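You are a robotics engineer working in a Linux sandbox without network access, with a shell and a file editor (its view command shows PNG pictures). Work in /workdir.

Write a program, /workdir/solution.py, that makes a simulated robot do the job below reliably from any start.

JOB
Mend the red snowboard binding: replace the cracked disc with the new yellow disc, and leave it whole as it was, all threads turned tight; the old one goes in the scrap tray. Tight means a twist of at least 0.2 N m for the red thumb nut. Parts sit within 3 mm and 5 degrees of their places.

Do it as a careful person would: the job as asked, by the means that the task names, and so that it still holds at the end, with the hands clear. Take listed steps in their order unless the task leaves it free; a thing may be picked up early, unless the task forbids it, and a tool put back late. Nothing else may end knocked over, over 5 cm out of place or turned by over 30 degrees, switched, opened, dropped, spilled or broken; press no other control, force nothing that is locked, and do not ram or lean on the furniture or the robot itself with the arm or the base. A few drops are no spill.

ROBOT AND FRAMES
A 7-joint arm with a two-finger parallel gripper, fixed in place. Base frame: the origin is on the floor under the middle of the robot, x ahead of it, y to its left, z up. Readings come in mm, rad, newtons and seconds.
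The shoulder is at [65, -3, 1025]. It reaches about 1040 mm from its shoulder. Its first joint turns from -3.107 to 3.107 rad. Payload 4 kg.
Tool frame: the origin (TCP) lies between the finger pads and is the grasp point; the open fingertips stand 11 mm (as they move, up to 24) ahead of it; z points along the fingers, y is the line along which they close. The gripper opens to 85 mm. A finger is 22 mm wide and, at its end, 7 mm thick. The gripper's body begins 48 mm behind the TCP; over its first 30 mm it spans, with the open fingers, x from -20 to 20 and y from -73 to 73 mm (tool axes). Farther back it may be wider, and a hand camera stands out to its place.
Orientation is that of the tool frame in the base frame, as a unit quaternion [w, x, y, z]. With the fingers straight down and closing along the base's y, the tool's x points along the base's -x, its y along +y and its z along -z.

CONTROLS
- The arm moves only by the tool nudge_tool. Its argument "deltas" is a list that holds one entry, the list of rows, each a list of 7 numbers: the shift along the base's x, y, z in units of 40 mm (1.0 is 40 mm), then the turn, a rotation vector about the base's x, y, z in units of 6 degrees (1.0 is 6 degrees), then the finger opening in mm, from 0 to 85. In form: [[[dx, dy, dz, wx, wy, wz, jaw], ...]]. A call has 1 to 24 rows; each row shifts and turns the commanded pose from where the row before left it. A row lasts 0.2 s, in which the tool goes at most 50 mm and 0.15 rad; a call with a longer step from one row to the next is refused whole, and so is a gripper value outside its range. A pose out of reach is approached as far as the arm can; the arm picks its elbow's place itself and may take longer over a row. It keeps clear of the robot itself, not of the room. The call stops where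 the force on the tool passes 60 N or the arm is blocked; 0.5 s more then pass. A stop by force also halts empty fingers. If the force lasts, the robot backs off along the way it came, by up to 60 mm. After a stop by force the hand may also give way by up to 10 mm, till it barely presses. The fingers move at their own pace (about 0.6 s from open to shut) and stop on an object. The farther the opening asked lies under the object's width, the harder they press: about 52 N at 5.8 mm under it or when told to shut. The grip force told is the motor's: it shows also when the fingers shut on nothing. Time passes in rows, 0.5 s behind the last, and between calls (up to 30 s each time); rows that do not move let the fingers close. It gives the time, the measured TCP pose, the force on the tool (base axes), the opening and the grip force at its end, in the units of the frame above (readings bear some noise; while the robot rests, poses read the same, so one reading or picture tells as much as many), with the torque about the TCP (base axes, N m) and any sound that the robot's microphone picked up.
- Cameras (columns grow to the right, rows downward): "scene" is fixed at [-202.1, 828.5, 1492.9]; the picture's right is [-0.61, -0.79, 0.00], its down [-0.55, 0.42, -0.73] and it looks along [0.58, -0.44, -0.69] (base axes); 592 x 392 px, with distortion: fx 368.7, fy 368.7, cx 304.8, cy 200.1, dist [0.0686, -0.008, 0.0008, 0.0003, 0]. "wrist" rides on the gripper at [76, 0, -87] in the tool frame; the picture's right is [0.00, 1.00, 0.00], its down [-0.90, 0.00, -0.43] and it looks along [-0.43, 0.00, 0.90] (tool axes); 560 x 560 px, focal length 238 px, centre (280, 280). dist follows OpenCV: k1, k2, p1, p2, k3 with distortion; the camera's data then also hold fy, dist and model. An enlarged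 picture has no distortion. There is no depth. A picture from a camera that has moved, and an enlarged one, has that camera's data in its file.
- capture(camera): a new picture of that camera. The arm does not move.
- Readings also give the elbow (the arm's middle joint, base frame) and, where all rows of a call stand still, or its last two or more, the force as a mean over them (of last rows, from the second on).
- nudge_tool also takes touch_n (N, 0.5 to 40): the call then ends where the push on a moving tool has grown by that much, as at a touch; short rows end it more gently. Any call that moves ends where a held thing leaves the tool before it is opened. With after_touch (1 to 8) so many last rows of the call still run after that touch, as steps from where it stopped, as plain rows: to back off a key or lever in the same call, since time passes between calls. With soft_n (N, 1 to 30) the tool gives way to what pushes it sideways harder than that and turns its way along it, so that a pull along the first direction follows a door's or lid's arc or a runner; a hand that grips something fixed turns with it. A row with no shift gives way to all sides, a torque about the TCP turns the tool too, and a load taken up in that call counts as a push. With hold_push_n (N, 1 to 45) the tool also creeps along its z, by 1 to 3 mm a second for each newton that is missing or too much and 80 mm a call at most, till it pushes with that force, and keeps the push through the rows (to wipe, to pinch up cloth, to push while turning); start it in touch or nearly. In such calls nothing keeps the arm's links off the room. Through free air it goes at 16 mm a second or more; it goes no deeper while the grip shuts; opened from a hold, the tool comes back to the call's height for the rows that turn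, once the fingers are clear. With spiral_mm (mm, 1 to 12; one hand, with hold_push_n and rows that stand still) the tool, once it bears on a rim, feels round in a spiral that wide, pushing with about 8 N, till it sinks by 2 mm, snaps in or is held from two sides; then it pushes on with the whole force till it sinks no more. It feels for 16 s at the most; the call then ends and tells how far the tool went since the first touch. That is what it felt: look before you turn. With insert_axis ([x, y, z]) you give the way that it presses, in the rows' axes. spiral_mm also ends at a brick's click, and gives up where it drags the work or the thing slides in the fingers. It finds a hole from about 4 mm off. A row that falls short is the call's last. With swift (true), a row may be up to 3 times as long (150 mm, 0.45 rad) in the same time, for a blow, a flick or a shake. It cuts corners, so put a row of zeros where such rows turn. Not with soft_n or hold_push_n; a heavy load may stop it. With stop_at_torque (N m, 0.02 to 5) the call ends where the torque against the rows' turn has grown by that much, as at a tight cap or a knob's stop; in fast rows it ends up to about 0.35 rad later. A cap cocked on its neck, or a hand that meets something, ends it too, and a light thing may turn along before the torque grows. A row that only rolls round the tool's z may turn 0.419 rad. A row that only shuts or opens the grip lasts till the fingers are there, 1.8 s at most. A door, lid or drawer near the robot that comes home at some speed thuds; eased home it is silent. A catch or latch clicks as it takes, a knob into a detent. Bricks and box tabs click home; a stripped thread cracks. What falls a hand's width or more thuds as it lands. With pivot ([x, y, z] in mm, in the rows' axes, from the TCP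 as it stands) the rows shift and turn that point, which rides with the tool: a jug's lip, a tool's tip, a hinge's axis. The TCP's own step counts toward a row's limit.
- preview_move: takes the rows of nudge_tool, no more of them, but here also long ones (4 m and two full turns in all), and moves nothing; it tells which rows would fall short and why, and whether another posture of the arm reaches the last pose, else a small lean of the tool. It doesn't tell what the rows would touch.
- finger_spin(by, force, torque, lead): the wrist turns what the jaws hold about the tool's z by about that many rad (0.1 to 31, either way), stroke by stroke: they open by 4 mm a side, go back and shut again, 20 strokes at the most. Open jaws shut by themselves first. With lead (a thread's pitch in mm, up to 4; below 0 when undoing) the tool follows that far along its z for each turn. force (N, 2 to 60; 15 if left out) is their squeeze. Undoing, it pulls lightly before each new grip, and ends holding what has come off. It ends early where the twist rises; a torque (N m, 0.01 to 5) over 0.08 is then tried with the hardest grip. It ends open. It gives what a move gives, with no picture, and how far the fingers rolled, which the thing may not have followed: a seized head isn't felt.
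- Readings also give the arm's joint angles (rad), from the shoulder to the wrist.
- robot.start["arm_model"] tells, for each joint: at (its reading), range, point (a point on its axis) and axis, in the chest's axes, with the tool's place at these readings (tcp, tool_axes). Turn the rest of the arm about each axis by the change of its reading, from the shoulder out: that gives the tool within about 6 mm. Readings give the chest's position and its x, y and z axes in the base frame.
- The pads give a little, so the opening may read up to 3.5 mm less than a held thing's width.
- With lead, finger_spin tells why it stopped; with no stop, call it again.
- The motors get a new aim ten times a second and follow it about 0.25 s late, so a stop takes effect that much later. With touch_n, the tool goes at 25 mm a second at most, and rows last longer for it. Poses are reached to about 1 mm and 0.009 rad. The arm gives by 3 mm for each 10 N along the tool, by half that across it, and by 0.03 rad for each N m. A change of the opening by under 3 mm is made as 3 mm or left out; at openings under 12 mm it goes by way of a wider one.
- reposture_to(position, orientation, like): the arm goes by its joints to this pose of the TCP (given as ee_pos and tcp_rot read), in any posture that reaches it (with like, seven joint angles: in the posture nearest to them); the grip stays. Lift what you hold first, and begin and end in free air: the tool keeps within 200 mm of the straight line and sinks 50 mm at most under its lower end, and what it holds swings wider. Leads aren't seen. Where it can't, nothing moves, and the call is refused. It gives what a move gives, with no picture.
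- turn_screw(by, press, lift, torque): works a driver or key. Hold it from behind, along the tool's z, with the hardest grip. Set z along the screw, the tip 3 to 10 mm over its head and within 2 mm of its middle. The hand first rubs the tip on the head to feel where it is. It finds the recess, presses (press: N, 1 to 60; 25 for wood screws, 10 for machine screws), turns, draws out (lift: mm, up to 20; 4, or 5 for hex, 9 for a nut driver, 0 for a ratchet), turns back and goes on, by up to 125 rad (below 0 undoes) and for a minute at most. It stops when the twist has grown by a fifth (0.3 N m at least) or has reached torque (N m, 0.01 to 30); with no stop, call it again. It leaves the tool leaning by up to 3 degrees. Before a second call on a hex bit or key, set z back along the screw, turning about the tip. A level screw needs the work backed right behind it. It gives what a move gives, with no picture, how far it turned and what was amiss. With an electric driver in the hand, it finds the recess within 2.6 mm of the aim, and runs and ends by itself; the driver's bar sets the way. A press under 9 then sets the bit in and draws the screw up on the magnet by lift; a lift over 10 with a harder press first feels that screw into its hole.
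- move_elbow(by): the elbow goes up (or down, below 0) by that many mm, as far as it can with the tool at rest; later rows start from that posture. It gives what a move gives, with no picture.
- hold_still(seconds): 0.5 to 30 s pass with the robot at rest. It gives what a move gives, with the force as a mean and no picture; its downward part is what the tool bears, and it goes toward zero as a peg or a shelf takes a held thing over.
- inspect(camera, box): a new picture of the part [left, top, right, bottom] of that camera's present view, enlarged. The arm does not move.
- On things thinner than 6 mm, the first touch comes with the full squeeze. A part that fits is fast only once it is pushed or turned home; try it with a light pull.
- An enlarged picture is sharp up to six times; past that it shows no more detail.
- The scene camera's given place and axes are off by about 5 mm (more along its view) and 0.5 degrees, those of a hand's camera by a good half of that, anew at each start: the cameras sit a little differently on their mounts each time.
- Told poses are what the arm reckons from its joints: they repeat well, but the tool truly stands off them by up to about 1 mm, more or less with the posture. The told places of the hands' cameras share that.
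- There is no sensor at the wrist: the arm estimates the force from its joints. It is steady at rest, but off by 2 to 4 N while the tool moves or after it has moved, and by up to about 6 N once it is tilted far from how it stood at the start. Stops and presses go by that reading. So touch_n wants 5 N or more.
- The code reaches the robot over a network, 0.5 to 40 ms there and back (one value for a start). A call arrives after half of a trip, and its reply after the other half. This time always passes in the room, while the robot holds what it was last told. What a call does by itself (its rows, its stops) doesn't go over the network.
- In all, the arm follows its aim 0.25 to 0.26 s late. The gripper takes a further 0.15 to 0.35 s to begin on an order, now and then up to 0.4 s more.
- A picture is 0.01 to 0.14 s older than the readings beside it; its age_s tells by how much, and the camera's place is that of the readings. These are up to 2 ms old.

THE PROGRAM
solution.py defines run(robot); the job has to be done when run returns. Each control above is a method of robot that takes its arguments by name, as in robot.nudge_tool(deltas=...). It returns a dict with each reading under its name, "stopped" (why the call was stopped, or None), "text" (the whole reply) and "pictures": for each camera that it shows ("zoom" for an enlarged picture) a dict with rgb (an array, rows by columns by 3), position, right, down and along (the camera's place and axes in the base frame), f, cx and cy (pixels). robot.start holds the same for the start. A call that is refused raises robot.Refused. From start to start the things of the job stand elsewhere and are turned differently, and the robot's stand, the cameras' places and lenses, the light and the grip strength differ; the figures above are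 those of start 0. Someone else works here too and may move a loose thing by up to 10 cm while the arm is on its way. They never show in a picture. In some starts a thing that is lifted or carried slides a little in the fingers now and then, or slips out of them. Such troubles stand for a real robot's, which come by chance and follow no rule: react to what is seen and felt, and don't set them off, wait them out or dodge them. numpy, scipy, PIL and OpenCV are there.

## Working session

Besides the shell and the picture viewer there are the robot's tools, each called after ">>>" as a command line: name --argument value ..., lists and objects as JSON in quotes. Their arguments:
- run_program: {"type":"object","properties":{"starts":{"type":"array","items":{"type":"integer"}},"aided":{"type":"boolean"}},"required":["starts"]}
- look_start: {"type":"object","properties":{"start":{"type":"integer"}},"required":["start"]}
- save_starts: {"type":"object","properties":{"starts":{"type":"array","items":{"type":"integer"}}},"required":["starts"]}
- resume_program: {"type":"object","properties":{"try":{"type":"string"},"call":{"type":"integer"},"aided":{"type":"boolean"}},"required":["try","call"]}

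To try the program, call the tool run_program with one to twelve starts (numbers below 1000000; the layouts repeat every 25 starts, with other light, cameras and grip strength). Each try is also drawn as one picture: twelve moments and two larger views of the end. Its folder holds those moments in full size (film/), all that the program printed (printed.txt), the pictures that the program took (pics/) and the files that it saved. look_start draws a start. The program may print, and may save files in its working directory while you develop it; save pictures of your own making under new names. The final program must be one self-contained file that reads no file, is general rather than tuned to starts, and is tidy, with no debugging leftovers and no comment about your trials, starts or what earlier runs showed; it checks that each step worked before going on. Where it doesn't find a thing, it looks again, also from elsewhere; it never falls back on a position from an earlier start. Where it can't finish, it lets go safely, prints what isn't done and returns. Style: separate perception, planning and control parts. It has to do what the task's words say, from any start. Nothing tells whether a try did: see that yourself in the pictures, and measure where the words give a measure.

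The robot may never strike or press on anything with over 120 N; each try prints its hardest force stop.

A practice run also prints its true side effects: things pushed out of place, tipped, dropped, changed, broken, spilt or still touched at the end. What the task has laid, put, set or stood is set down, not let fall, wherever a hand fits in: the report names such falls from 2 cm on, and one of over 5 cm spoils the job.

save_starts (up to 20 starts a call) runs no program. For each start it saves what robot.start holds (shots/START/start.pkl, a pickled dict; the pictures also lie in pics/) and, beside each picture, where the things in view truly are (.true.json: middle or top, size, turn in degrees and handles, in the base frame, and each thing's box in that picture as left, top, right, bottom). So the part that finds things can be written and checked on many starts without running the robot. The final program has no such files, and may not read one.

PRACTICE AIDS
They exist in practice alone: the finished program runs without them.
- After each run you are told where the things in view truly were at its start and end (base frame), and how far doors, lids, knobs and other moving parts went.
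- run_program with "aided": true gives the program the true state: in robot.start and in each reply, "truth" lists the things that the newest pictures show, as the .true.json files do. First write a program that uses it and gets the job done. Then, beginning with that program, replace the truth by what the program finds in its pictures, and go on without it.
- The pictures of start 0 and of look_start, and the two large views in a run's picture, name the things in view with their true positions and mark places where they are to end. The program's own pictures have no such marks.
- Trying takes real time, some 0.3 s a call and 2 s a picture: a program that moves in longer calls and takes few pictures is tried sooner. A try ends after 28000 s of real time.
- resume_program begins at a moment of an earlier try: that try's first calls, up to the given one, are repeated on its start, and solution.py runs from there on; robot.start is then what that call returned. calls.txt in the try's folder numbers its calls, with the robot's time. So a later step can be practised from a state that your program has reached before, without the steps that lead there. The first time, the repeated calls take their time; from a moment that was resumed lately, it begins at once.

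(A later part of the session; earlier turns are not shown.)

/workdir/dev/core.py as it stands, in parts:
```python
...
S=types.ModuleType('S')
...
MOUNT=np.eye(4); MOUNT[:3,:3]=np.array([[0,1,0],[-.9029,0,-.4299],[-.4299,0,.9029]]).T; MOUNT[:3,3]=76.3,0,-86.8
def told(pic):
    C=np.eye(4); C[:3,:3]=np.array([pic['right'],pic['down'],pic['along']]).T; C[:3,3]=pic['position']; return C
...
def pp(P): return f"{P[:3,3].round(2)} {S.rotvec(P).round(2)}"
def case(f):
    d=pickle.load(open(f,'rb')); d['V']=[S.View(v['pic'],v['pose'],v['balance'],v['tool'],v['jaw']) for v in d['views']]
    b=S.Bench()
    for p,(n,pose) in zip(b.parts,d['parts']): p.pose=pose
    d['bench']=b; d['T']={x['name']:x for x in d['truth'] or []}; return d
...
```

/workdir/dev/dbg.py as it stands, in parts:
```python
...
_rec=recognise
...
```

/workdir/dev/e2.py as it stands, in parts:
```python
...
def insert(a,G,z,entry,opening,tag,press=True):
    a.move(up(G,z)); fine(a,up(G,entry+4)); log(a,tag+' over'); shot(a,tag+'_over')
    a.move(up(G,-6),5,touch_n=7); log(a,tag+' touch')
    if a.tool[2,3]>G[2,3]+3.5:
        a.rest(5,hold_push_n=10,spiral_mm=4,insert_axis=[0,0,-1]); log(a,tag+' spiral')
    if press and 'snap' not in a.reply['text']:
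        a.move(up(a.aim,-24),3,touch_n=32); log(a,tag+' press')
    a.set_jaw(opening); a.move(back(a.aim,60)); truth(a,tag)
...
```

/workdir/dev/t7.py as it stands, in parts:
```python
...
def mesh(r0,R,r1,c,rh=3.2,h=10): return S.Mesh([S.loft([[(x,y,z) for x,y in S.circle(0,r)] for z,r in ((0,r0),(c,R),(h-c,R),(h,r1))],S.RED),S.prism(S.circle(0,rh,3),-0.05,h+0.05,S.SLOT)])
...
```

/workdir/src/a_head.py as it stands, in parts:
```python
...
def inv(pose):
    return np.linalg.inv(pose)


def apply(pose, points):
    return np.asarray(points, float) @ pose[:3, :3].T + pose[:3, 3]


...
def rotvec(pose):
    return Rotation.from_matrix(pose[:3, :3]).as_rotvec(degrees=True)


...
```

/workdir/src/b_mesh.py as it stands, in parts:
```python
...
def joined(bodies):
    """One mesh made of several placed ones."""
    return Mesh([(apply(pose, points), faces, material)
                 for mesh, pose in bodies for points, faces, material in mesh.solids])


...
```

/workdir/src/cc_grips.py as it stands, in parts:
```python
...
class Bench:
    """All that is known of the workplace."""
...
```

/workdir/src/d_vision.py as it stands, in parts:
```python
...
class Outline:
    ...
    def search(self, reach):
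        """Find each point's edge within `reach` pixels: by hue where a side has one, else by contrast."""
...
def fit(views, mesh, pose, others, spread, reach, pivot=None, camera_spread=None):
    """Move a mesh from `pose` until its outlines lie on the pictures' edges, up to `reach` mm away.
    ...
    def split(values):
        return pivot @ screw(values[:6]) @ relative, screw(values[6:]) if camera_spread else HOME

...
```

View /workdir/pics/m.png

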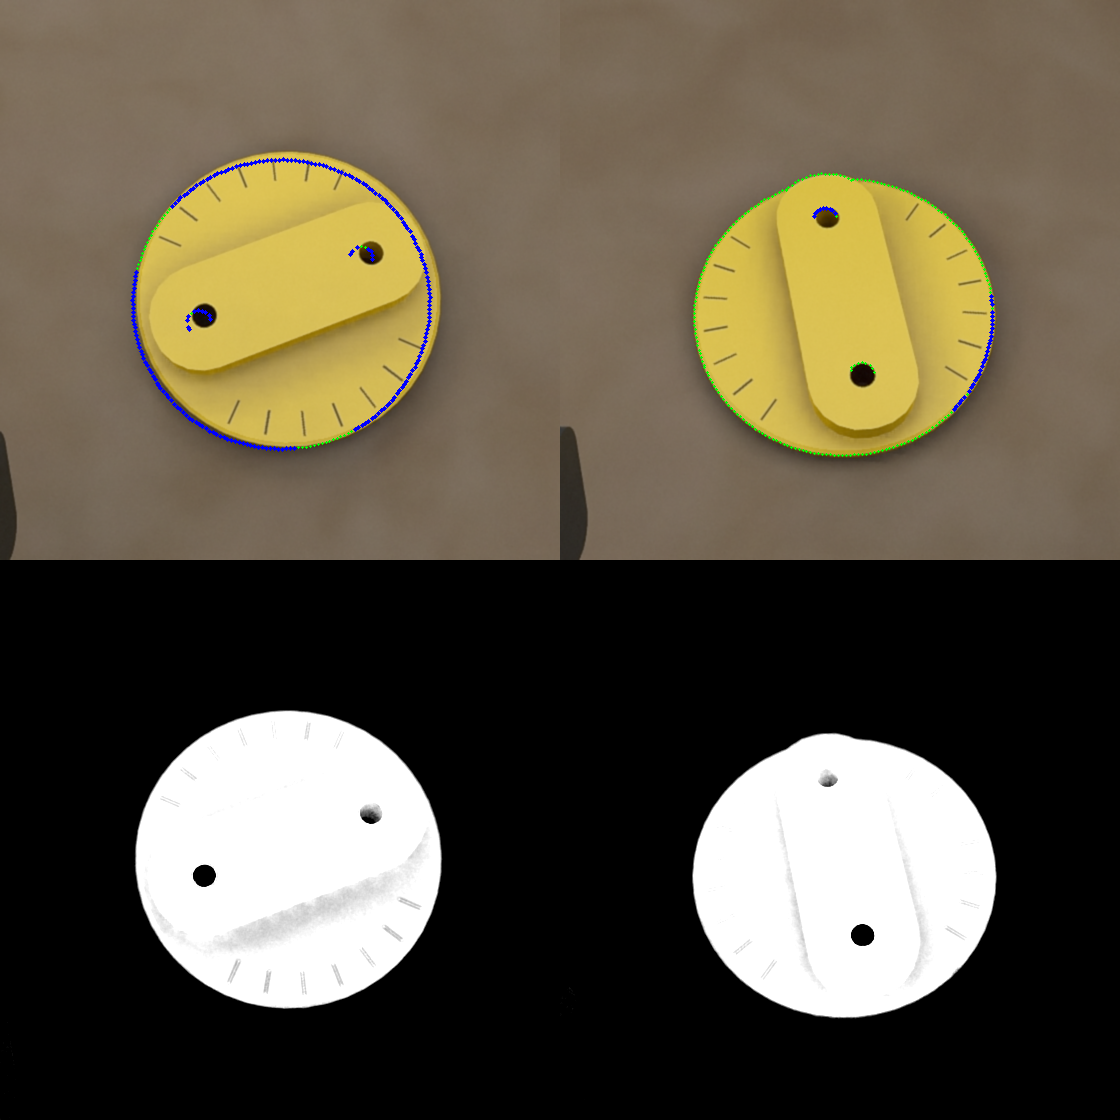

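```bash
cd /workdir/dev; cat > t18.py <<'E'
from core import *
import re
for run in sys.argv[1:]:
  for dr in sorted(glob.glob(f'../runs/{run}_start*')):
    L=open(dr+'/log.txt').read(); m=re.search(r'search yellow disc.*?recognise (\d+).*?\] ([\d.]+) \d+s',L,re.S)
    cal=re.findall(r'calibrate.*TRUTH-err (\[.*?\]) dyaw (\S+)',L)
    d=case(f'{dr}/{m[1]}_rec.pkl'); b=d['bench']; p=b.new_disc; out=[]
    tr=S.apply(S.inv(d['frame']),d['T']['yellow disc']['centre'])
    for v in d['V']:
        pose,a,_=S.fit([v],p.mesh,d['pose'],[],[8,8,8,.3,.3,8],6); out.append(f"{(S.apply(pose,p.mesh.middle)-tr).round(1)} {a:.2f}")
    mount=S.inv(d['V'][0].tool)@d['V'][0].pose
    print(dr[8:],m[2],*out,'| mount',(S.inv(MOUNT)@mount)[:3,3].round(1),S.rotvec(S.inv(MOUNT)@mount).round(2),'z',cal[0][0].strip('[]').split()[-1],cal[1][0].strip('[]').split()[-1],cal[1][1])
E
python3 t18.py 023 020 | sed 's/  */ /g'
```

```text
023_start0 0.96 [-0. 0.8 1.5] 0.97 [-0.1 0.7 1.4] 0.91 | mount [ 3. 0.2 -3.9] [-0.01 -0.25 0.55] z -1. 0.3 -0.6
023_start1 0.97 [0.2 1. 1. ] 0.98 [0.5 0.7 1.2] 0.93 | mount [2.8 0.1 4.3] [ 0. -0.08 0.06] z -0.4 0.1 -0.0
023_start3 0.92 [ 0. -0. 0.7] 0.97 [-0.5 0.7 0.6] 0.95 | mount [1. 0.3 1.8] [-0.55 0.21 -0.11] z 1.6 -0.4 -0.0
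023_start37 0.95 [ 0.3 -0.1 0.4] 0.95 [0. 0.3 0.6] 0.92 | mount [-3.6 -2.8 1.5] [ 0.08 -0.05 0.01] z -1.2 -0. -0.0
023_start5 0.92 [ 0.5 -1. 0.9] 0.94 [ 0.2 -1.4 0.4] 0.91 | mount [ 2.5 -0.3 5. ] [-0.39 -0.15 0.12] z 1.9 0.1 -0.4
023_start54 0.92 [0.3 0.4 0.9] 0.98 [0.8 0.1 1.3] 0.96 | mount [ 1.2 -0.9 1.1] [0. 0.08 0.24] z 0.6 0.5 -0.6
023_start77 0.85 [ 0.4 -1.3 0.4] 0.96 [-0.1 -1. -0.1] 0.93 | mount [2.2 0. 0.3] [-0.1 -0.23 0.21] z 0.9 -0.2 -0.5
023_start79 0.98 [-0.4 -0.8 0.5] 0.98 [-0.7 -0.8 0.5] 0.95 | mount [-2.7 0.3 1.2] [-0.23 0.07 0.03] z 0.3 -0.1 -0.2
023_start81 0.67 [-0.8 2.3 0.1] 0.94 [-1.2 0.6 0.7] 0.87 | mount [-1.5 -2.4 -1.5] [ 0.15 0.1 -0.93] z -1.6 -1. 0.7
023_start83 0.49 [1.4 0.2 1.8] 0.97 [-1.2 -0.1 -2.9] 0.95 | mount [-2.6 -3. -6.7] [-0.17 -0.19 0.53] z 0.1 -1.2 -0.9
023_start86 0.96 [-0.2 0.1 0.1] 0.94 [-0.5 0.4 -0.1] 0.93 | mount [-2.5 2.6 1.3] [ 0.03 0.24 -0.4 ] z -1.2 -0.2 0.3
023_start9 0.93 [0.2 0.3 0.6] 0.96 [0.7 0. 0.9] 0.98 | mount [-0.2 -1.7 6.2] [-0.04 0.14 0.14] z -0.2 -0.1 -0.5
020_start37 0.97 [0.2 0.2 1. ] 0.95 [0.3 0.1 1.4] 0.96 | mount [-4.5 -3.1 1.4] [-0.01 0.12 -0.46] z 0. 0.2 0.5
020_start5 0.98 [ 0.2 -0.9 0.8] 0.96 [ 0.6 -0.9 0.8] 0.98 | mount [2.1 0.5 5.1] [-0.23 -0.08 0.08] z 0. -0.1 -0.3
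020_start51 0.97 [-0.1 1.3 0.9] 0.97 [-0. 0.6 1.2] 0.95 | mount [ 2.5 -0.8 2.6] [-0.11 0.09 -0.31] z -0.4 -0. 0.6
020_start53 0.78 [-1.3 1. -0.1] 0.98 [-0.2 1.1 0.7] 0.96 | mount [ 3.2 -2.3 -0.9] [-0.13 -0. 0.22] z 0.3 -0.4 -0.2
020_start54 0.97 [0.4 0.3 1.2] 0.98 [ 0.5 -0.2 1.9] 0.97 | mount [ 1. -1. 1.] [0. 0.12 0.01] z 0. 0.5 -0.4
020_start56 0.98 [-0.3 -0.1 0.8] 0.96 [-0.2 -0.2 0.9] 0.98 | mount [-2.1 2.1 3.3] [ 0.09 -0.24 0.54] z 0. 0.1 -0.7
020_start57 0.96 [ 0. -0.3 0.5] 0.95 [ 0.4 -0.4 0.5] 0.95 | mount [-3.2 -3. -3.9] [-0.29 -0.05 -0.01] z -0.1 -0.5 0.1
020_start59 0.97 [-0.8 0.3 1.6] 0.98 [-0.5 0.6 2.1] 0.97 | mount [ 2.5 -0. 2.3] [ 0.25 -0.08 0.54] z 0.1 0.2 -0.4
020_start60 0.97 [ 0.5 -0.4 0.8] 0.98 [ 1. -0.8 0.5] 0.95 | mount [0.3 1.2 5.6] [ 0.02 0.44 -0.06] z -1. -0.4 0.4
020_start61 0.97 [-0.3 0.2 0.4] 0.96 [-0.3 0.2 0.5] 0.97 | mount [-0.9 -1.1 -6.3] [ 0.24 0.05 -0.44] z 0.9 -0.3 0.2
020_start62 0.98 [ 0. -0.1 1. ] 0.97 [ 0.3 -0.2 1.1] 0.95 | mount [-2.5 1.2 2.6] [-0.15 0.57 -0.74] z -0.2 0.1 0.9
020_start75 0.98 [-0.2 -0. 1.4] 0.96 [0.1 0.4 1.1] 0.98 | mount [-0.3 0.2 2.1] [-0.4 -0.06 0.25] z -0.9 -0.1 -0.3
```

```bash
cd /workdir/dev; cat > /tmp/q.py <<'E'
import sys; sys.path.insert(0,'/workdir/dev')
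from core import *
dr='../runs/023_start83'
V=[]
for f in ('008','012'):
    d=case(f'{dr}/{f}_rec.pkl'); b=d['bench']; p=b.new_disc
    tr=S.apply(S.inv(d['frame']),d['T']['yellow disc']['centre'])
    for v in d['V']:
        pose,a,_=S.fit([v],p.mesh,d['pose'],[],[8,8,8,.3,.3,8],6); print((S.apply(pose,p.mesh.middle)-tr).round(1),round(a,2),'along',v.pose[:3,2],'right',v.pose[:3,0],'told cam - mine',pp(S.inv(v.pose)@S.inv(d['frame'])@told(d['views'][d['V'].index(v)]['pic'])), d['views'][d['V'].index(v)]['pic'].get('age_s'))
        V.append(v)
pose,a,c=S.fit(V,p.mesh,d['pose'],[],[8,8,8,.3,.3,8],6,camera_spread=[3,3,8,.5,.5,.5]); print(a,pp(c),(S.apply(pose,p.mesh.middle)-tr).round(1))
d=case(f'{dr}/004_cal.pkl'); whole=S.joined([(q.mesh,q.pose) for q in S.Bench().binding])
for v in d['V']:
    pose,a,_=S.fit([v],whole,S.HOME,[],[8,8,8,1,1,8],6); print(pp(pose),round(a,2),v.pose[:3,2],v.pose[:3,3])
E
python3 /tmp/q.py; grep -n "" ../runs/023_start83/calls.txt | sed -n 1,32p | cut -c1-160
```

```text
[1.4 0.2 1.8] 0.97 along [ 0.    0.26 -0.97] right [ 1.   -0.07 -0.01] told cam - mine [3.04 3.13 5.4 ] [ 0.26  0.22 -0.45] 0.03
[-1.2 -0.1 -2.9] 0.95 along [ 0.42  0.06 -0.91] right [ 0.11 -0.99 -0.01] told cam - mine [3.04 2.54 5.66] [ 0.2  0.1 -0.5] 0.035
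[ 0.7 -0.4  1.1] 0.97 along [-0.01  0.26 -0.97] right [ 1.   -0.03 -0.02] told cam - mine [2.72 3.29 5.47] [ 0.31  0.25 -0.51] 0.038
[-1.4 -0.3 -3.9] 0.95 along [ 0.41  0.07 -0.91] right [ 0.15 -0.99 -0.01] told cam - mine [3.07 2.41 5.86] [ 0.23  0.13 -0.49] 0.046
0.748062015503876 [-0.65  7.09  1.13] [ 2.03 -0.33 -1.55] [-0.5  2.3  0. ]
[0.12 0.05 0.74] [ 0.03 -0.12 -0.02] 0.92 [ 0.02 -0.09 -1.  ] [-13.59  25.4  324.53]
[-0.09  0.08 -0.09] [ 0.02 -0.   -0.05] 0.96 [-0.34 -0.01 -0.94] [ 90.85   4.53 265.79]
[ 0.19  0.01 -0.37] [ 0.26 -0.25  0.1 ] 0.96 [ 0.02  0.09 -1.  ] [  3.02 -29.44 300.45]
1:1 0.3 s capture
2:2 6.5 s nudge_tool
3:3 9.2 s nudge_tool
4:4 9.9 s nudge_tool
5:5 9.9 s inspect
6:6 14.9 s nudge_tool
7:7 15.6 s nudge_tool
8:8 15.6 s inspect
9:9 19.6 s nudge_tool
10:10 21.5 s move_elbow
11:11 22.2 s nudge_tool
12:12 22.2 s inspect
13:13 25.4 s nudge_tool
14:14 28.6 s nudge_tool
15:15 29.6 s nudge_tool
16:16 35.8 s nudge_tool
17:17 36.5 s nudge_tool
18:18 36.5 s capture
19:19 37.8 s nudge_tool
20:20 37.8 s inspect
21:21 40.4 s nudge_tool
22:22 41.1 s nudge_tool
23:23 41.1 s capture
24:24 44.7 s nudge_tool
25:25 45.4 s nudge_tool
26:26 45.5 s inspect
27:27 51.8 s nudge_tool
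28:28 52.5 s nudge_tool
29:29 52.5 s inspect
30:30 85.1 s nudge_tool
31:31 85.8 s nudge_tool
32:32 85.8 s capture
```

```bash
cd /workdir; awk -F'[][]' '$2>=485&&$2<=575' runs/023_start54/log.txt | sed 's/  */ /g' | cut -c1-190; echo; awk -F'[][]' '$2>=930&&$2<=990' runs/023_start54/log.txt | sed 's/  */ /g' | cut -c1-190; grep -h "confirm highback" runs/023_start{54,1,77}/log.txt | sed 's/  */ /g' | cut -c1-190
```

```text
[485] ! out of reach, approached as far as the arm can: row 1
[487] ! out of reach, approached as far as the arm can: row 1 (row 1: joint 7 at its end (1 is at the shoulder); short by 19.0 mm and 0.01
[489] ! out of reach, approached as far as the arm can: row 1 (row 1: joint 7 at its end (1 is at the shoulder); short by 18.0 mm and 0.01
[490] ! out of reach, approached as far as the arm can: row 1 (row 1: joint 7 at its end (1 is at the shoulder); short by 18.0 mm and 0.01
[490] sag 208 [ 92. 80. 100. 69. 94. -91. -176.] p=[115.8 232. 84.6] l=[ -3. -13.] f=-18 F=[-1. 1. -2.] w=43.5
[491] confirm yellow disc 035 True 0.94 moved [1.4 0.2] [179.8 320. -32.3][ 0.1 -0.1 156.3] TRUTH-err [ 1.3 -0.8 0.6] dyaw -0.3 tilt 0.1/0
[492] move_elbow {'by': 202.20850133393304} [ 92. 77. 95. 69. 99. -86. -175.]
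[493] ! out of reach, approached as far as the arm can: row 1
[495] ! out of reach, approached as far as the arm can: row 1 (row 1: joint 7 at its end (1 is at the shoulder); short by 16.0 mm and 0.01
[497] ! out of reach, approached as far as the arm can: row 1 (row 1: joint 7 at its end (1 is at the shoulder); short by 17.0 mm and 0.01
[498] ! out of reach, approached as far as the arm can: row 1 (row 1: joint 7 at its end (1 is at the shoulder); short by 17.0 mm and 0.01
[498] sag 224 [ 92. 83. 105. 69. 90. -93. -175.] p=[117.3 238.2 81.6] l=[ -3. -13.] f=-17 F=[-3. -1. -3.] w=43.5
[500] ! out of reach, approached as far as the arm can: row 1 (row 1: joint 7 at its end (1 is at the shoulder); short by 17.0 mm and 0.01
[502] ! out of reach, approached as far as the arm can: row 1 (row 1: joint 7 at its end (1 is at the shoulder); short by 17.0 mm and 0.01
[503] ! out of reach, approached as far as the arm can: row 1 (row 1: joint 7 at its end (1 is at the shoulder); short by 16.0 mm and 0.01
[506] feel 104.2 p=[125.2 238.2 36. ] l=[ -3. -13.] f=-17 F=[-0. 1. 0.] w=43.5
[506] feel 104.3 p=[125.2 238.3 36.6] l=[ -3. -13.] f=-17 F=[-0. 1. 0.] w=43.5
[508] let go p=[114.8 240.5 80.2] l=[ -3. -13.] f=-17 F=[-1. -1. -1.] w=43.5
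[508] MISSED yellow disc 30 29.9
[508] search yellow disc
[510] move_elbow {'by': 103.71660489104619} [ 75. 50. 35. 42. 150. -74. -169.]
[514] spots 036 [[137.0, 640.0, -10.0], [177.0, 326.0, -10.0], [312.0, 639.0, -10.0], [222.0, 639.0, -10.0], [8.0, 639.0, -10.0], [209.0, 296.0, -10.0]]
[517] ! out of reach, approached as far as the arm can: row 5 (row 5: joint 7 at its end (1 is at the shoulder); short by 12.0 mm and 0.07
[517] move_elbow {'by': 170.92049199716445} [ 98. 74. 106. 56. 97. -87. -175.]
[518] ! out of reach, approached as far as the arm can: row 1
[520] ! out of reach, approached as far as the arm can: row 1 (row 1: joint 7 at its end (1 is at the shoulder); short by 13.0 mm and 0.08
[521] ! out of reach, approached as far as the arm can: row 1 (row 1: joint 7 at its end (1 is at the shoulder); short by 13.0 mm and 0.08
[523] ! out of reach, approached as far as the arm can: row 1 (row 1: joint 7 at its end (1 is at the shoulder); short by 12.0 mm and 0.08
[523] sag 202 [ 97. 78. 114. 57. 90. -91. -175.] p=[150.3 336.5 191. ] l=[ -5. -25.] f=-2 F=[-2. -2. -0.] w=85.3
[528] move_elbow {'by': 148.29696451052897} [ 59. 46. 27. 69. 122. -65. -74.]
[538] recognise 037 [177. 326. -10.] [178.9 321.3 -31.9][ -0.3 0.1 -24.3] 0.91 4s
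[538] found [178.9 321.3 -31.9][ -0.3 0.1 -24.3] TRUTH-err [0.5 0.6 1. ] dyaw -0.9 tilt 0.3/0
[538] take False cost 20 p=[118.7 269.4 88.2] l=[ 36. -35.] f=45 F=[-2. -1. -1.] w=85.3 goal [0. 0. 0.][ 0. 0. 180.]
[549] confirm yellow disc 038 True 0.95 moved [0.8 0.5] [179.2 320.6 -31.7][ -0.1 -0.1 -23.9] TRUTH-err [ 0.7 -0.2 1.2] dyaw -0.5 tilt 0.1/0
[558] feel 0.6 p=[178.6 320.4 2.3] l=[-4. -9.] f=-24 F=[-2. -2. -1.] w=43.5
[560] take True cost 32 p=[178.6 321.3 2.6] l=[-4. -9.] f=-24 F=[-3. -1. -1.] w=29.9 goal [0. 0. 0.][0. 0. 0.]
[561] in-hand 039 moved [ 0.8 -0.1 -0.5][0.1 0.4 0.5] 0.95
[561] load [180.2 319.9 -19.1][ 0. -0.6 -24.3] TRUTH-err [0.2 0.4 0.8] dyaw -0.9 tilt 0.5/0
[567] move_elbow {'by': 28.94128371769642} [ 21. 39. -22. 97. 21. 38. -9.]
[569] in-hand 040 moved [ 0. -0. -0.][-0. 0. 0.] 0.95
[569] load [-0.5 -0.1 33.4][0.1 0.1 0. ] TRUTH-err [ 1. -0.2 1.3] dyaw -0.6 tilt 0.1/1
[570] feel 0.5 p=[-1.5 -0.2 61.1] l=[-0. -9.] f=0 F=[-1. -0. -1.] w=29.9

[931] ! stopped in row 5: F touch
[931] feel 6.3 p=[10.4 0. 35.4] l=[-0. 0.] f=1 F=[-2. -1. 1.] w=53.6
[931] lower_into True p=[10.4 0. 35.4] l=[-0. 0.] f=1 F=[-2. -1. 1.] w=53.6
[934] ! heard: snap
[936] press True p=[10. -0.1 34.1] l=[-0. -0.] f=1 F=[ 1. -0. 4.] w=53.6
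[939] let go p=[ 7. -0.1 76.4] l=[-0. 0.] f=0 F=[-3. 0. -1.] w=73.9
[939] click_home True
[939] bring highback
[948] confirm highback 061 False 0.08 moved [10. 13.5] [-159.6 -146.8 -35. ][ 0.5 0.1 -13.5] TRUTH-err [18.4 4.8 -0.7] dyaw 2.5 tilt 0.1/0
[948] search highback
[953] spots 062 [[-92.0, -159.0, -10.0], [320.0, -39.0, -10.0]]
[962] recognise 063 [ -91. -160. 5.] [-169.6 -160. -34.1][ 0.1 0. -3.1] 0.95 4s
[962] found [-169.6 -160. -34.1][ 0.1 0. -3.1] TRUTH-err [1. 0.4 0.4] dyaw -0.7 tilt 0.1/0
[962] take False cost 8 p=[ -65.2 -146.5 180.1] l=[ 3. -5.] f=27 F=[-0. 0. 1.] w=85.3 goal [ 0. -0. -0.1][-0.1 0. 0. ]
[969] confirm highback 064 True 0.95 moved [0.5 0.2] [-170. -160.6 -34.1][ 0.1 0.1 -3. ] TRUTH-err [ 0.9 -0. 0.2] dyaw -0.6 tilt 0.2/0
[978] feel 1.3 p=[ -81.5 -201.4 77.8] l=[23. -6.] f=59 F=[-0. 1. 2.] w=29.9
[980] take True cost 8 p=[ -81.8 -202.5 78.4] l=[23. -6.] f=59 F=[-1. -0. 2.] w=6.1 goal [ 0. -0. -0.1][-0.1 0. 0. ]
[982] in-hand 065 moved [0.2 1.1 0.3][ 0.2 -0.4 0.5] 0.93
[982] load [-169.9 -160.3 -22.8][-0.4 0.7 -3.4] TRUTH-err [ 0.2 -1. -0.1] dyaw 0.0 tilt 0.8/1
[987] in-hand 066 moved [ 0.1 -0.1 0.1][-0.1 -0.1 -0.1] 0.93
[987] load [ 1. 0.2 60. ][-0.5 -0.1 -0.4] TRUTH-err [ 0.1 -0.4 -0.4] dyaw 0.0 tilt 0.5/0
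[990] feel 1.1 p=[ 89.9 -36.6 131.6] l=[24. -5.] f=62 F=[-0. -0. -0.] w=6.1
[117] confirm highback 016 True 0.93 moved [0.7 0.1] [-152.4 -159.4 -35.2][0.1 0. 0. ] TRUTH-err [ 1.5 0.4 -0.7] dyaw -0.5 tilt 0.1/0
[948] confirm highback 061 False 0.08 moved [10. 13.5] [-159.6 -146.8 -35. ][ 0.5 0.1 -13.5] TRUTH-err [18.4 4.8 -0.7] dyaw 2.5 tilt 0.1/0
[969] confirm highback 064 True 0.95 moved [0.5 0.2] [-170. -160.6 -34.1][ 0.1 0.1 -3. ] TRUTH-err [ 0.9 -0. 0.2] dyaw -0.6 tilt 0.2/0
[1080] confirm highback 076 True 0.96 moved [0.7 0.3] [-0.1 1. 0.3][ 0.1 0. -0.1] TRUTH-err [ 0.5 -0.1 0.8] dyaw -0.7 tilt 0.1/0
[116] confirm highback 016 True 0.93 moved [0.5 0.4] [-152.6 -160. -35.1][0.1 0. 0.4] TRUTH-err [ 1.5 0.3 -1.1] dyaw 0.4 tilt 0.1/0
[1140] confirm highback 086 True 0.91 moved [17.2 4.3] [-169.7 -154.8 -35.1][ 0.2 0. -3.9] TRUTH-err [ 0.5 0.9 -1.1] dyaw 0.1 tilt 0.2/0
[1142] confirm highback 087 True 0.94 moved [0.5 0.2] [-169.9 -155.1 -34.7][ 0.1 0.1 -4. ] TRUTH-err [ 0.4 0.5 -0.8] dyaw -0.1 tilt 0.2/0
[1226] confirm highback 097 True 0.97 moved [0.2 0.2] [-0.2 -0.1 0.2][ 0. 0. -0.1] TRUTH-err [0.6 0.4 0.3] dyaw -0.1 tilt 0.1/0
[115] confirm highback 016 True 0.94 moved [1.1 0.4] [-153.1 -158.9 -34.7][0. 0.4 0. ] TRUTH-err [ 0.2 0.2 -1.4] dyaw -0.5 tilt 0.4/0
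[842] confirm highback 057 True 0.93 moved [0.2 0.1] [-153.3 -158.9 -34.5][ 0. 0.4 -0.1] TRUTH-err [ 0.1 0.1 -1.3] dyaw -0.7 tilt 0.4/0
[927] confirm highback 066 True 0.96 moved [0.2 0.1] [-0.4 0.2 0.1][-0. 0.1 0.1] TRUTH-err [-0.8 -0.9 -0.2] dyaw -0.4 tilt 0.1/0
```

```bash
cd /workdir; awk -F'[][]' '$2>=255&&$2<=300' runs/023_start79/log.txt | sed 's/  */ /g' | cut -c1-190; echo ...;  awk -F'[][]' '$2>=436&&$2<=650' runs/023_start79/log.txt | sed 's/  */ /g' | cut -c1-190
```

```text
[260] is_held_down False p=[25.1 0.3 55.6] l=[ 0. -0.] f=152 F=[ 1. -1. -0.] w=24.1
[262] in-hand 022 moved [ 0. -0.1 0.5][-0.3 0.2 0.7] 0.96
[262] load [24.9 0.6 40.3][ -0.1 -0.6 150.9] TRUTH-err [-0.7 0.8 -0.2] dyaw 0.7 tilt 0.5/0
[269] in-hand 023 moved [-0.2 -0.1 -0.2][-0.1 1. 0.4] 0.97
[269] load [ 0.2 -119.8 12.4][-0.3 -0.8 -0.6] TRUTH-err [ 0.2 0.1 -0.1] dyaw 0.1 tilt 0.9/0
[270] feel 0.7 p=[ 0.2 -119.5 34. ] l=[1. 1.] f=1 F=[ 0. -0. -1.] w=24.1
[272] ! stopped in row 4: F touch
[272] feel 6.8 p=[ 0.6 -119.8 27.2] l=[1. 1.] f=1 F=[ 0. -1. 1.] w=24.1
[274] let go p=[ 0.9 -120.1 72. ] l=[1. 1.] f=1 F=[0. 0. 0.] w=33.7
[275] confirm thumb nut 024 True 0.97 moved [0.7 2.1] [ 0.2 -119.6 0.6][ 0. -0. 2.1] TRUTH-err [0.3 0.2 0. ] dyaw -0.2 tilt 0.0/0
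[275] bring thumb nut
[284] feel 0.6 p=[-24.6 -0.3 42.9] l=[-0. 0.] f=-10 F=[ 0. -0. 0.] w=33.7
[286] take True cost 4 p=[-24.5 -0.3 42.9] l=[-0. 0.] f=-10 F=[0. 1. 0.] w=24.5 goal [ 0. -185. 0.][0. 0. 0.]
...
[441] feel 0.6 p=[180.8 319.6 2.3] l=[-4. -9.] f=-24 F=[ 2. -1. -0.] w=43.5
[443] take True cost 20 p=[180.7 319.7 2.4] l=[-4. -9.] f=-24 F=[ 1. -1. -0.] w=29.9 goal [0. 0. 0.][0. 0. 0.]
[444] in-hand 036 moved [-0.1 0.1 -0. ][-0.1 0.6 0.2] 0.96
[444] load [180.5 319.8 -20.4][ -0.2 -0.4 -24.1] TRUTH-err [-0.7 -0.2 -0. ] dyaw -0.3 tilt 0.4/0
[446] ! stopped in row 4: the held thing left the tool
[446] EXC in travel Slipped() p=[180.2 320.2 66.1] l=[-4. -9.] f=-24 F=[ 1. -1. -2.] w=0.0
[449] let go p=[172.9 323.8 110.8] l=[-4. -9.] f=-24 F=[ 1. -0. -0.] w=43.2
[449] search yellow disc
[452] spots 037 [[189.0, 314.0, -10.0]]
[456] move_elbow {'by': 47.37764352056847} [ 35. 60. -20. 57. -27. 55. 88.]
[463] move_elbow {'by': 32.23970524279764} [ 93. 47. 21. 101. -76. -18. 37.]
[465] recognise 038 [189. 314. -10.] [188.5 313.8 -32. ][ 0. 0.3 -22.8] 0.96 6s
[465] found [188.5 313.8 -32. ][ 0. 0.3 -22.8] TRUTH-err [-0.5 0. 0.3] dyaw -0.0 tilt 0.3/0
[474] confirm yellow disc 039 True 0.95 moved [0.5 0.3] [188.8 314.2 -32.1][ 0. 0. -22.8] TRUTH-err [-0.2 0.4 0.2] dyaw -0.1 tilt 0.1/0
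[482] feel 1.3 p=[189.2 313.8 2.7] l=[-4. -9.] f=-23 F=[ 0. -1. -1.] w=42.8
[485] take True cost 21 p=[189. 314.2 2. ] l=[-4. -9.] f=-23 F=[ 0. -1. -1.] w=29.9 goal [0. 0. 0.][0. 0. 0.]
[487] in-hand 040 moved [-0.3 -0.2 -0.1][-0.1 0.5 0. ] 0.95
[487] load [188.4 314.4 -20.2][ -0.1 -0.4 -22.9] TRUTH-err [0. 0. 0.1] dyaw -0.1 tilt 0.4/0
[494] move_elbow {'by': 30.700638532880816} [ 21. 39. -23. 96. -159. -40. 171.]
[496] in-hand 041 moved [ 0. 0. -0.1][ 0. -0. -0.] 0.95
[496] load [-0.3 -0.3 33.9][-0.1 0.2 0.1] TRUTH-err [-0.4 -0. 0.2] dyaw -0.1 tilt 0.2/1
[497] feel 1.3 p=[ 0.2 -0.4 62.1] l=[ 0. -9.] f=0 F=[ 1. -1. -1.] w=29.9
[503] in-hand 042 moved [-0. -0. -0.][-0.1 0. 0. ] 0.96
[503] load [ 0.1 0.1 27.1][-0. -0.4 -0. ] TRUTH-err [-0.1 0.4 0.4] dyaw -0.3 tilt 0.4/0
[506] ! stopped in row 9: F touch
[506] feel 5.5 p=[ 1. 0.4 34.4] l=[ 0. -10.] f=0 F=[-0. -1. -1.] w=29.9
[506] lower_into True p=[ 1. 0.4 34.4] l=[ 0. -10.] f=0 F=[-0. -1. -1.] w=29.9
[508] let go p=[-6.8 0.1 78.6] l=[ 0. -9.] f=0 F=[ 1. -1. -1.] w=42.8
[510] sag 20 [ 8. 32. -41. 110. -135. -31. 140.] p=[-22. 0.3 115.5] l=[ -3. -20.] f=-9 F=[ 1. -1. -1.] w=85.3
[510] confirm yellow disc 043 True 0.98 moved [1. 0.2] [0.3 0.4 0.9][-0.1 0.2 0. ] TRUTH-err [-0.5 -0. 0.2] dyaw -0.2 tilt 0.2/0
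[510] seat True
[512] sag 22 [ 3. 29. -48. 103. -144. -41. 149.] p=[-13.1 -0.5 176.7] l=[ -3. -20.] f=-9 F=[ 0. -1. -1.] w=85.3
[512] confirm baseplate 044 True 0.93 moved [0.1 0.2] [-0.3 -0. 0. ][0. 0.1 0. ] TRUTH-err [-1.1 -0.5 -0.1] dyaw -0.2 tilt 0.1/0
[512] baseplate [-0.1 -0.1 0.1][-0. -0. 0.]
[512] bring thumb nut
[515] move_elbow {'by': 35.71786870669632} [ 15. 46. -17. 78. -166. -58. 170.]
[517] confirm thumb nut 045 True 0.96 moved [0.3 0.4] [ 0.3 -119.6 0.9][ 0.1 -0.1 -0.3] TRUTH-err [0.4 0.2 0.4] dyaw -0.6 tilt 0.2/0
[523] feel 0.9 p=[ -0.2 -120.3 26.7] l=[0. 0.] f=-20 F=[-1. -1. -0.] w=33.7
[525] take True cost 3 p=[ -0.2 -120.4 26.9] l=[0. 0.] f=-20 F=[-0. -1. 0.] w=24.8 goal [25. 0. 17.][0. 0. 0.]
[527] in-hand 046 moved [0.1 0.8 0.4][-0.4 0.6 -0.9] 0.97
[527] load [ -0. -120.2 12.5][-0.4 -0.4 0.5] TRUTH-err [ 0. -0.3 -0.1] dyaw 0.3 tilt 0.6/0
[530] ! out of reach, approached as far as the arm can: row 10 (row 10: joint 7 at its end (1 is at the shoulder); short by 5.0 mm and 0.1
[531] ! out of reach, approached as far as the arm can: row 1 (row 1: joint 7 at its end (1 is at the shoulder); short by 6.0 mm and 0.14 
[531] move_elbow {'by': 277.53986573863983} [ -2. 87. -107. 78. -89. -108. 175.]
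[532] ! out of reach, approached as far as the arm can: row 1
[534] ! out of reach, approached as far as the arm can: row 1 (row 1: joint 7 at its end (1 is at the shoulder); short by 6.0 mm and 0.14 
[535] ! out of reach, approached as far as the arm can: row 1 (row 1: joint 7 at its end (1 is at the shoulder); short by 6.0 mm and 0.14 
[537] ! out of reach, approached as far as the arm can: row 1 (row 1: joint 7 at its end (1 is at the shoulder); short by 6.0 mm and 0.14 
[537] sag 275 [ -2. 87. -107. 78. -89. -108. 175.] p=[ 6.8 -86.7 76.2] l=[-0. -0.] f=27 F=[ 1. -1. -1.] w=24.8
[538] in-hand 047 moved [-0. 0.1 -0.6][ 0.3 1.1 -1.3] 0.96
[538] load [ 7.7 -86.4 50.4][-0.2 -2. 49.1] TRUTH-err [0.7 0.8 0.8] dyaw 1.9 tilt 1.9/0
[539] feel 90.2 p=[ 6.7 -87. 69.7] l=[-0. -1.] f=26 F=[ 1. -1. -0.] w=24.8
[539] in-hand 048 moved [-0.1 0. 0. ][ 0.1 0.1 -0.5] 0.96
[539] load [ 8.1 -86.7 43.9][-0.6 -2.9 48.2] TRUTH-err [1.1 0.5 0.3] dyaw 2.0 tilt 2.9/1
[540] feel 90.4 p=[ 6.6 -87.2 69.3] l=[-0. -1.] f=25 F=[ 1. -2. -1.] w=24.8
[541] in-hand 049 moved [0. 0. 0.][ 0. -0.1 -0.3] 0.96
[541] load [ 8.2 -86.7 43.8][-0.6 -2.9 48. ] TRUTH-err [1.1 0.5 1.2] dyaw 2.8 tilt 2.9/1
[542] feel 90.2 p=[ 6.7 -87. 69.5] l=[-0. -1.] f=25 F=[ 1. -2. -1.] w=24.8
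[543] in-hand 050 moved [-0. -0. -0.][-0. 0.1 -0.3] 0.96
[543] load [ 8.2 -86.7 43.8][-0.6 -3. 48.3] TRUTH-err [1.1 0.5 1.2] dyaw 3.1 tilt 3.0/1
[544] feel 90.2 p=[ 6.7 -87. 69.4] l=[-0. -1.] f=24 F=[ 1. -1. -1.] w=24.8
[545] feel 89.9 p=[ 6.8 -86.8 61.1] l=[-0. -1.] f=24 F=[ 0. -0. -1.] w=24.8
[545] feel 90.0 p=[ 6.8 -86.8 61.3] l=[-0. -1.] f=24 F=[ 0. -0. -0.] w=24.8
[555] is_held_down False p=[ 6.5 -86.6 64.9] l=[ 0. -1.] f=65 F=[ 0. -0. -2.] w=24.8
[555] start_thread FAILED
[565] move_elbow {'by': 239.04486874709926} [ -5. 81. -99. 80. -96. -99. 175.]
[566] ! out of reach, approached as far as the arm can: row 1
[568] ! out of reach, approached as far as the arm can: row 1 (row 1: joint 7 at its end (1 is at the shoulder); short by 4.0 mm and 0.122
[570] ! out of reach, approached as far as the arm can: row 1 (row 1: joint 7 at its end (1 is at the shoulder); short by 5.0 mm and 0.14 
[571] ! out of reach, approached as far as the arm can: row 1 (row 1: joint 7 at its end (1 is at the shoulder); short by 5.0 mm and 0.14 
[571] sag 302 [ -2. 90. -112. 81. -85. -111. 175.] p=[ 5.6 -85.5 73.1] l=[-0. -1.] f=28 F=[-1. -1. -1.] w=24.8
[572] in-hand 051 moved [ 0. 0. -0.][-0.1 -0. -0.4] 0.96
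[572] load [ 7.1 -85. 47.3][-0.5 -3.1 51.6] TRUTH-err [0. 0.8 0.7] dyaw 3.4 tilt 3.0/1
[573] feel 88.4 p=[ 5.8 -85.3 67.3] l=[-0. -1.] f=28 F=[ 0. -1. -0.] w=24.8
[574] in-hand 052 moved [-0. -0. -0.][-0.1 0.1 -0.1] 0.96
[574] load [ 7.1 -84.9 41.2][-0.6 -3.2 51.7] TRUTH-err [0.8 0.2 0.7] dyaw 3.6 tilt 3.1/1
[575] feel 88.2 p=[ 5.6 -85.1 67.2] l=[-1. -1.] f=28 F=[ 0. -1. 0.] w=24.8
[575] in-hand 053 moved [0. 0. 0.1][ 0. -0.3 -0.3] 0.96
[575] load [ 7. -84.9 41.3][-1.1 -2.7 51.7] TRUTH-err [0.6 0.2 0.7] dyaw 3.5 tilt 2.8/2
[576] feel 89.0 p=[ 5.6 -85.8 67.1] l=[-1. -1.] f=27 F=[ 0. -1. -0.] w=24.8
[577] in-hand 054 moved [-0. -0. -0.1][-0.1 0.2 -0.1] 0.96
[577] load [ 7. -85.3 41.6][-0.9 -2.5 51.4] TRUTH-err [-0.1 0.5 1. ] dyaw 4.1 tilt 2.5/1
[578] feel 88.8 p=[ 5.8 -85.6 67.5] l=[-1. -1.] f=27 F=[ 0. -1. -1.] w=24.8
[579] feel 88.7 p=[ 5.9 -85.5 59.9] l=[-1. -1.] f=27 F=[-0. 0. -0.] w=24.8
[580] feel 88.5 p=[ 6. -85.3 59.8] l=[-1. -1.] f=27 F=[-0. 0. -0.] w=24.8
[590] is_held_down False p=[ 5.7 -85.4 63.2] l=[ 0. -1.] f=67 F=[ 1. -0. -2.] w=24.5
[590] start_thread FAILED
[599] move_elbow {'by': 257.5060609868662} [ -4. 85. -103. 81. -92. -103. 175.]
[600] ! out of reach, approached as far as the arm can: row 1
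[602] ! out of reach, approached as far as the arm can: row 1 (row 1: joint 7 at its end (1 is at the shoulder); short by 6.0 mm and 0.14 
[604] ! out of reach, approached as far as the arm can: row 1 (row 1: joint 7 at its end (1 is at the shoulder); short by 6.0 mm and 0.14 
[605] ! out of reach, approached as far as the arm can: row 1 (row 1: joint 7 at its end (1 is at the shoulder); short by 6.0 mm and 0.14 
[605] sag 277 [ -4. 86. -106. 81. -90. -106. 175.] p=[ 4.5 -86.3 71.2] l=[-1. -1.] f=28 F=[-1. -1. -0.] w=24.5
[606] in-hand 055 moved [ 0.1 -0.1 0.1][-0.3 -0.5 1.6] 0.96
[606] load [ 5.7 -86.3 45.3][-1.4 -2.2 50.3] TRUTH-err [0.1 1. 0.7] dyaw -6.9 tilt 2.5/1
[607] ! out of reach, approached as far as the arm can: row 2 (row 2: joint 7 at its end (1 is at the shoulder); short by 3.0 mm and 0.017
[607] feel 89.8 p=[ 3.2 -85.9 67.9] l=[-1. -1.] f=28 F=[ 0. -0. 1.] w=24.5
[608] in-hand 056 moved [-0. -0.1 -0. ][-0.1 0.1 1.2] 0.96
[608] load [ 4.3 -86. 42. ][-1.3 -1.9 49.7] TRUTH-err [0.8 0.6 0.4] dyaw -8.6 tilt 2.3/1
[609] feel 89.5 p=[ 3.6 -85.6 67.5] l=[-1. -1.] f=28 F=[-1. -0. -0.] w=24.5
[609] in-hand 057 moved [0. 0. 0.1][ 0. -0.2 0.5] 0.96
[609] load [ 4.6 -86. 41.7][-1.4 -1.7 49.2] TRUTH-err [ 0.4 -0.1 0.2] dyaw -9.1 tilt 2.1/1
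[610] feel 89.7 p=[ 1.5 -85.4 67.1] l=[-1. -1.] f=29 F=[ 0. -1. 0.] w=24.5
[611] in-hand 058 moved [-0. 0. -0.][0.1 0.1 0.5] 0.97
[611] load [ 2.6 -85.6 41.2][-1.4 -2. 49. ] TRUTH-err [-0.2 0.3 0.6] dyaw -9.3 tilt 2.4/1
[612] feel 89.8 p=[ 1.5 -85.6 67.1] l=[-1. -1.] f=29 F=[ 0. -1. 0.] w=24.5
[613] feel 89.7 p=[ 1.5 -85.3 59.8] l=[-1. -1.] f=29 F=[-1. -1. -0.] w=24.5
[614] feel 89.6 p=[ 1.5 -85.2 59.6] l=[-1. -1.] f=29 F=[-1. -1. -0.] w=24.5
[624] is_held_down False p=[ 1.5 -85.4 63.6] l=[ 0. -1.] f=69 F=[ 0. -1. -1.] w=24.1
[624] start_thread FAILED
[624] put_aside
[630] move_elbow {'by': 189.0536826990976} [ -1. 53. -33. 69. -153. -68. 44.]
[638] ! heard: thud, thud
[641] sag 81 [ -3. 62. -58. 78. -127. -70. 145.] p=[ 0.3 -119.9 38. ] l=[1. 1.] f=-20 F=[ 0. -1. -0.] w=23.5
[642] in-hand 059 moved [ 0.2 0.2 -1.8][ 0.4 -1. -1.2] 0.97
[642] load [ 0.4 -119.7 13.4][0.5 0.8 1.3] TRUTH-err [ 0.5 0. -0.2] dyaw -13.9 tilt 0.9/1
[643] feel 0.6 p=[ -0.5 -120.4 32. ] l=[0. 0.] f=-22 F=[-1. -1. -1.] w=23.5
[644] ! stopped in row 4: F touch
[644] feel 6.5 p=[ 0.1 -119.7 24.6] l=[0. 0.] f=-22 F=[-0. -1. -0.] w=23.5
[647] let go p=[ -0. -120.6 69.6] l=[0. 0.] f=-22 F=[ 1. -1. -1.] w=33.7
[647] confirm thumb nut 060 True 0.95 moved [0.8 2.1] [ 0.4 -120.3 0.6][ 0.1 -0. -2.1] TRUTH-err [-0.2 0.2 0.1] dyaw -14.4 tilt 0.1/0
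[647] screw_on FAILED
[647] STOPOVER thumb nut [ 0.4 -120.3 10.6][-179.9 0.2 -0.1] -> ('[-132. 20. -21.9][-173.9 -46.4 -0. ]', '[ 0. 0. -16.1][ 0. 0. 20.]', 4) 23s
```

```bash
cd /workdir/dev; cat track.py; python3 track.py 023 'red highback' 54 1 | cut -c1-900; grep -c "joint 7 at its end" ../runs/0{19,20,22,23}_start*/log.txt | grep -v ":0"; grep -ho "\[ *[-0-9. ]*\]" /dev/null; python3 - <<'E'
import glob,re
for f in sorted(glob.glob('/workdir/runs/02[023]_start*/log.txt')):
    J=[[float(x) for x in m.split()] for m in re.findall(r'(?:move_elbow \{.*?\}|sag \d+) \[(.*?)\]',open(f).read())]
    if J: 
        j=min(J,key=lambda j:j[5])
        if j[5]<25: print(f[14:26],j)
E
```

```text
from core import *
import re
run,name=sys.argv[1],sys.argv[2]
for s in sys.argv[3:]:
    L=open(f'../runs/{run}_start{s}/log.txt').read().split('\n'); out=[]; last=None; lt=None
    for f in sorted(glob.glob(f'../runs/{run}_start{s}/*.pkl'))[3:]:
        d=pickle.load(open(f,'rb')); n=f.split('/')[-1][:3]
        t=[re.match(r'\[(\d+)',l)[1] for l in L if re.search(rf' {n} ',l) and re.search('hand|conf|spots|recog|calib',l)]
        c=sorted(tuple(S.apply(S.inv(d['frame']),x.get('centre',x.get('top'))).round().astype(int).tolist()) for x in d['truth'] or [] if x['name']==name)
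        if c:
            if last is None or len(c)!=len(last) or np.abs(np.array(c)-last).max()>1: out.append(f"(seen {lt}) t{t[0] if t else '?'}:{c}"); last=np.array(c)
            lt=t[0] if t else '?'
    print(s,' '.join(out).replace(', ',','))
54 (seen None) t30:[(68,1,77)] (seen 102) t104:[(68,1,96)] (seen 104) t109:[(-85,-160,90)] (seen 109) t117:[(-85,-160,43)] (seen 275) t292:[(-101,-166,43)] (seen 419) t436:[(-102,-164,43)] (seen 969) t982:[(-101,-163,54)] (seen 982) t987:[(69,1,138)] (seen 987) t996:[(69,1,96)] (seen 1002) t1021:[(68,1,77)]
1 (seen None) t28:[(68,0,77)] (seen 101) t104:[(68,0,97)] (seen 104) t108:[(-86,-160,89)] (seen 108) t116:[(-86,-160,43)] (seen 273) t290:[(-99,-163,43)] (seen 418) t436:[(-102,-161,43)] (seen 1142) t1156:[(-101,-160,55)] (seen 1156) t1161:[(68,0,137)] (seen 1161) t1170:[(69,-1,96)] (seen 1170) t1175:[(68,1,96)] (seen 1175) t1192:[(68,-1,77)]
../runs/022_start6/log.txt:9
../runs/023_start1/log.txt:1
../runs/023_start54/log.txt:16
../runs/023_start79/log.txt:13
022_start1/l [26.0, 47.0, -34.0, 96.0, -13.0, -4.0, 44.0]
022_start3/l [-145.0, -22.0, -143.0, 123.0, -43.0, 23.0, 45.0]
022_start54/ [79.0, 51.0, 34.0, 85.0, -35.0, 4.0, 3.0]
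022_start6/l [52.0, 72.0, 95.0, 32.0, 92.0, -105.0, -175.0]
022_start7/l [-11.0, 47.0, -53.0, 118.0, -50.0, -1.0, -11.0]
022_start8/l [-11.0, 39.0, -21.0, 120.0, -85.0, 16.0, 139.0]
023_start0/l [80.0, 50.0, 19.0, 121.0, -15.0, -46.0, -13.0]
023_start1/l [108.0, 87.0, 138.0, 62.0, 67.0, -109.0, -172.0]
023_start3/l [-150.0, -21.0, -149.0, 123.0, -38.0, 22.0, 41.0]
023_start37/ [59.0, 60.0, -18.0, 69.0, -52.0, 21.0, 87.0]
023_start54/ [92.0, 83.0, 105.0, 69.0, 90.0, -93.0, -175.0]
023_start77/ [41.0, 55.0, -33.0, 90.0, -74.0, 9.0, 118.0]
023_start79/ [-2.0, 90.0, -112.0, 81.0, -85.0, -111.0, 175.0]
023_start81/ [45.0, 57.0, -18.0, 78.0, -66.0, 19.0, 102.0]
023_start83/ [109.0, 56.0, 35.0, 89.0, 67.0, 6.0, -112.0]
023_start86/ [54.0, 56.0, -16.0, 76.0, -65.0, 20.0, 100.0]
023_start9/l [38.0, 54.0, -38.0, 93.0, -71.0, 6.0, 118.0]
```

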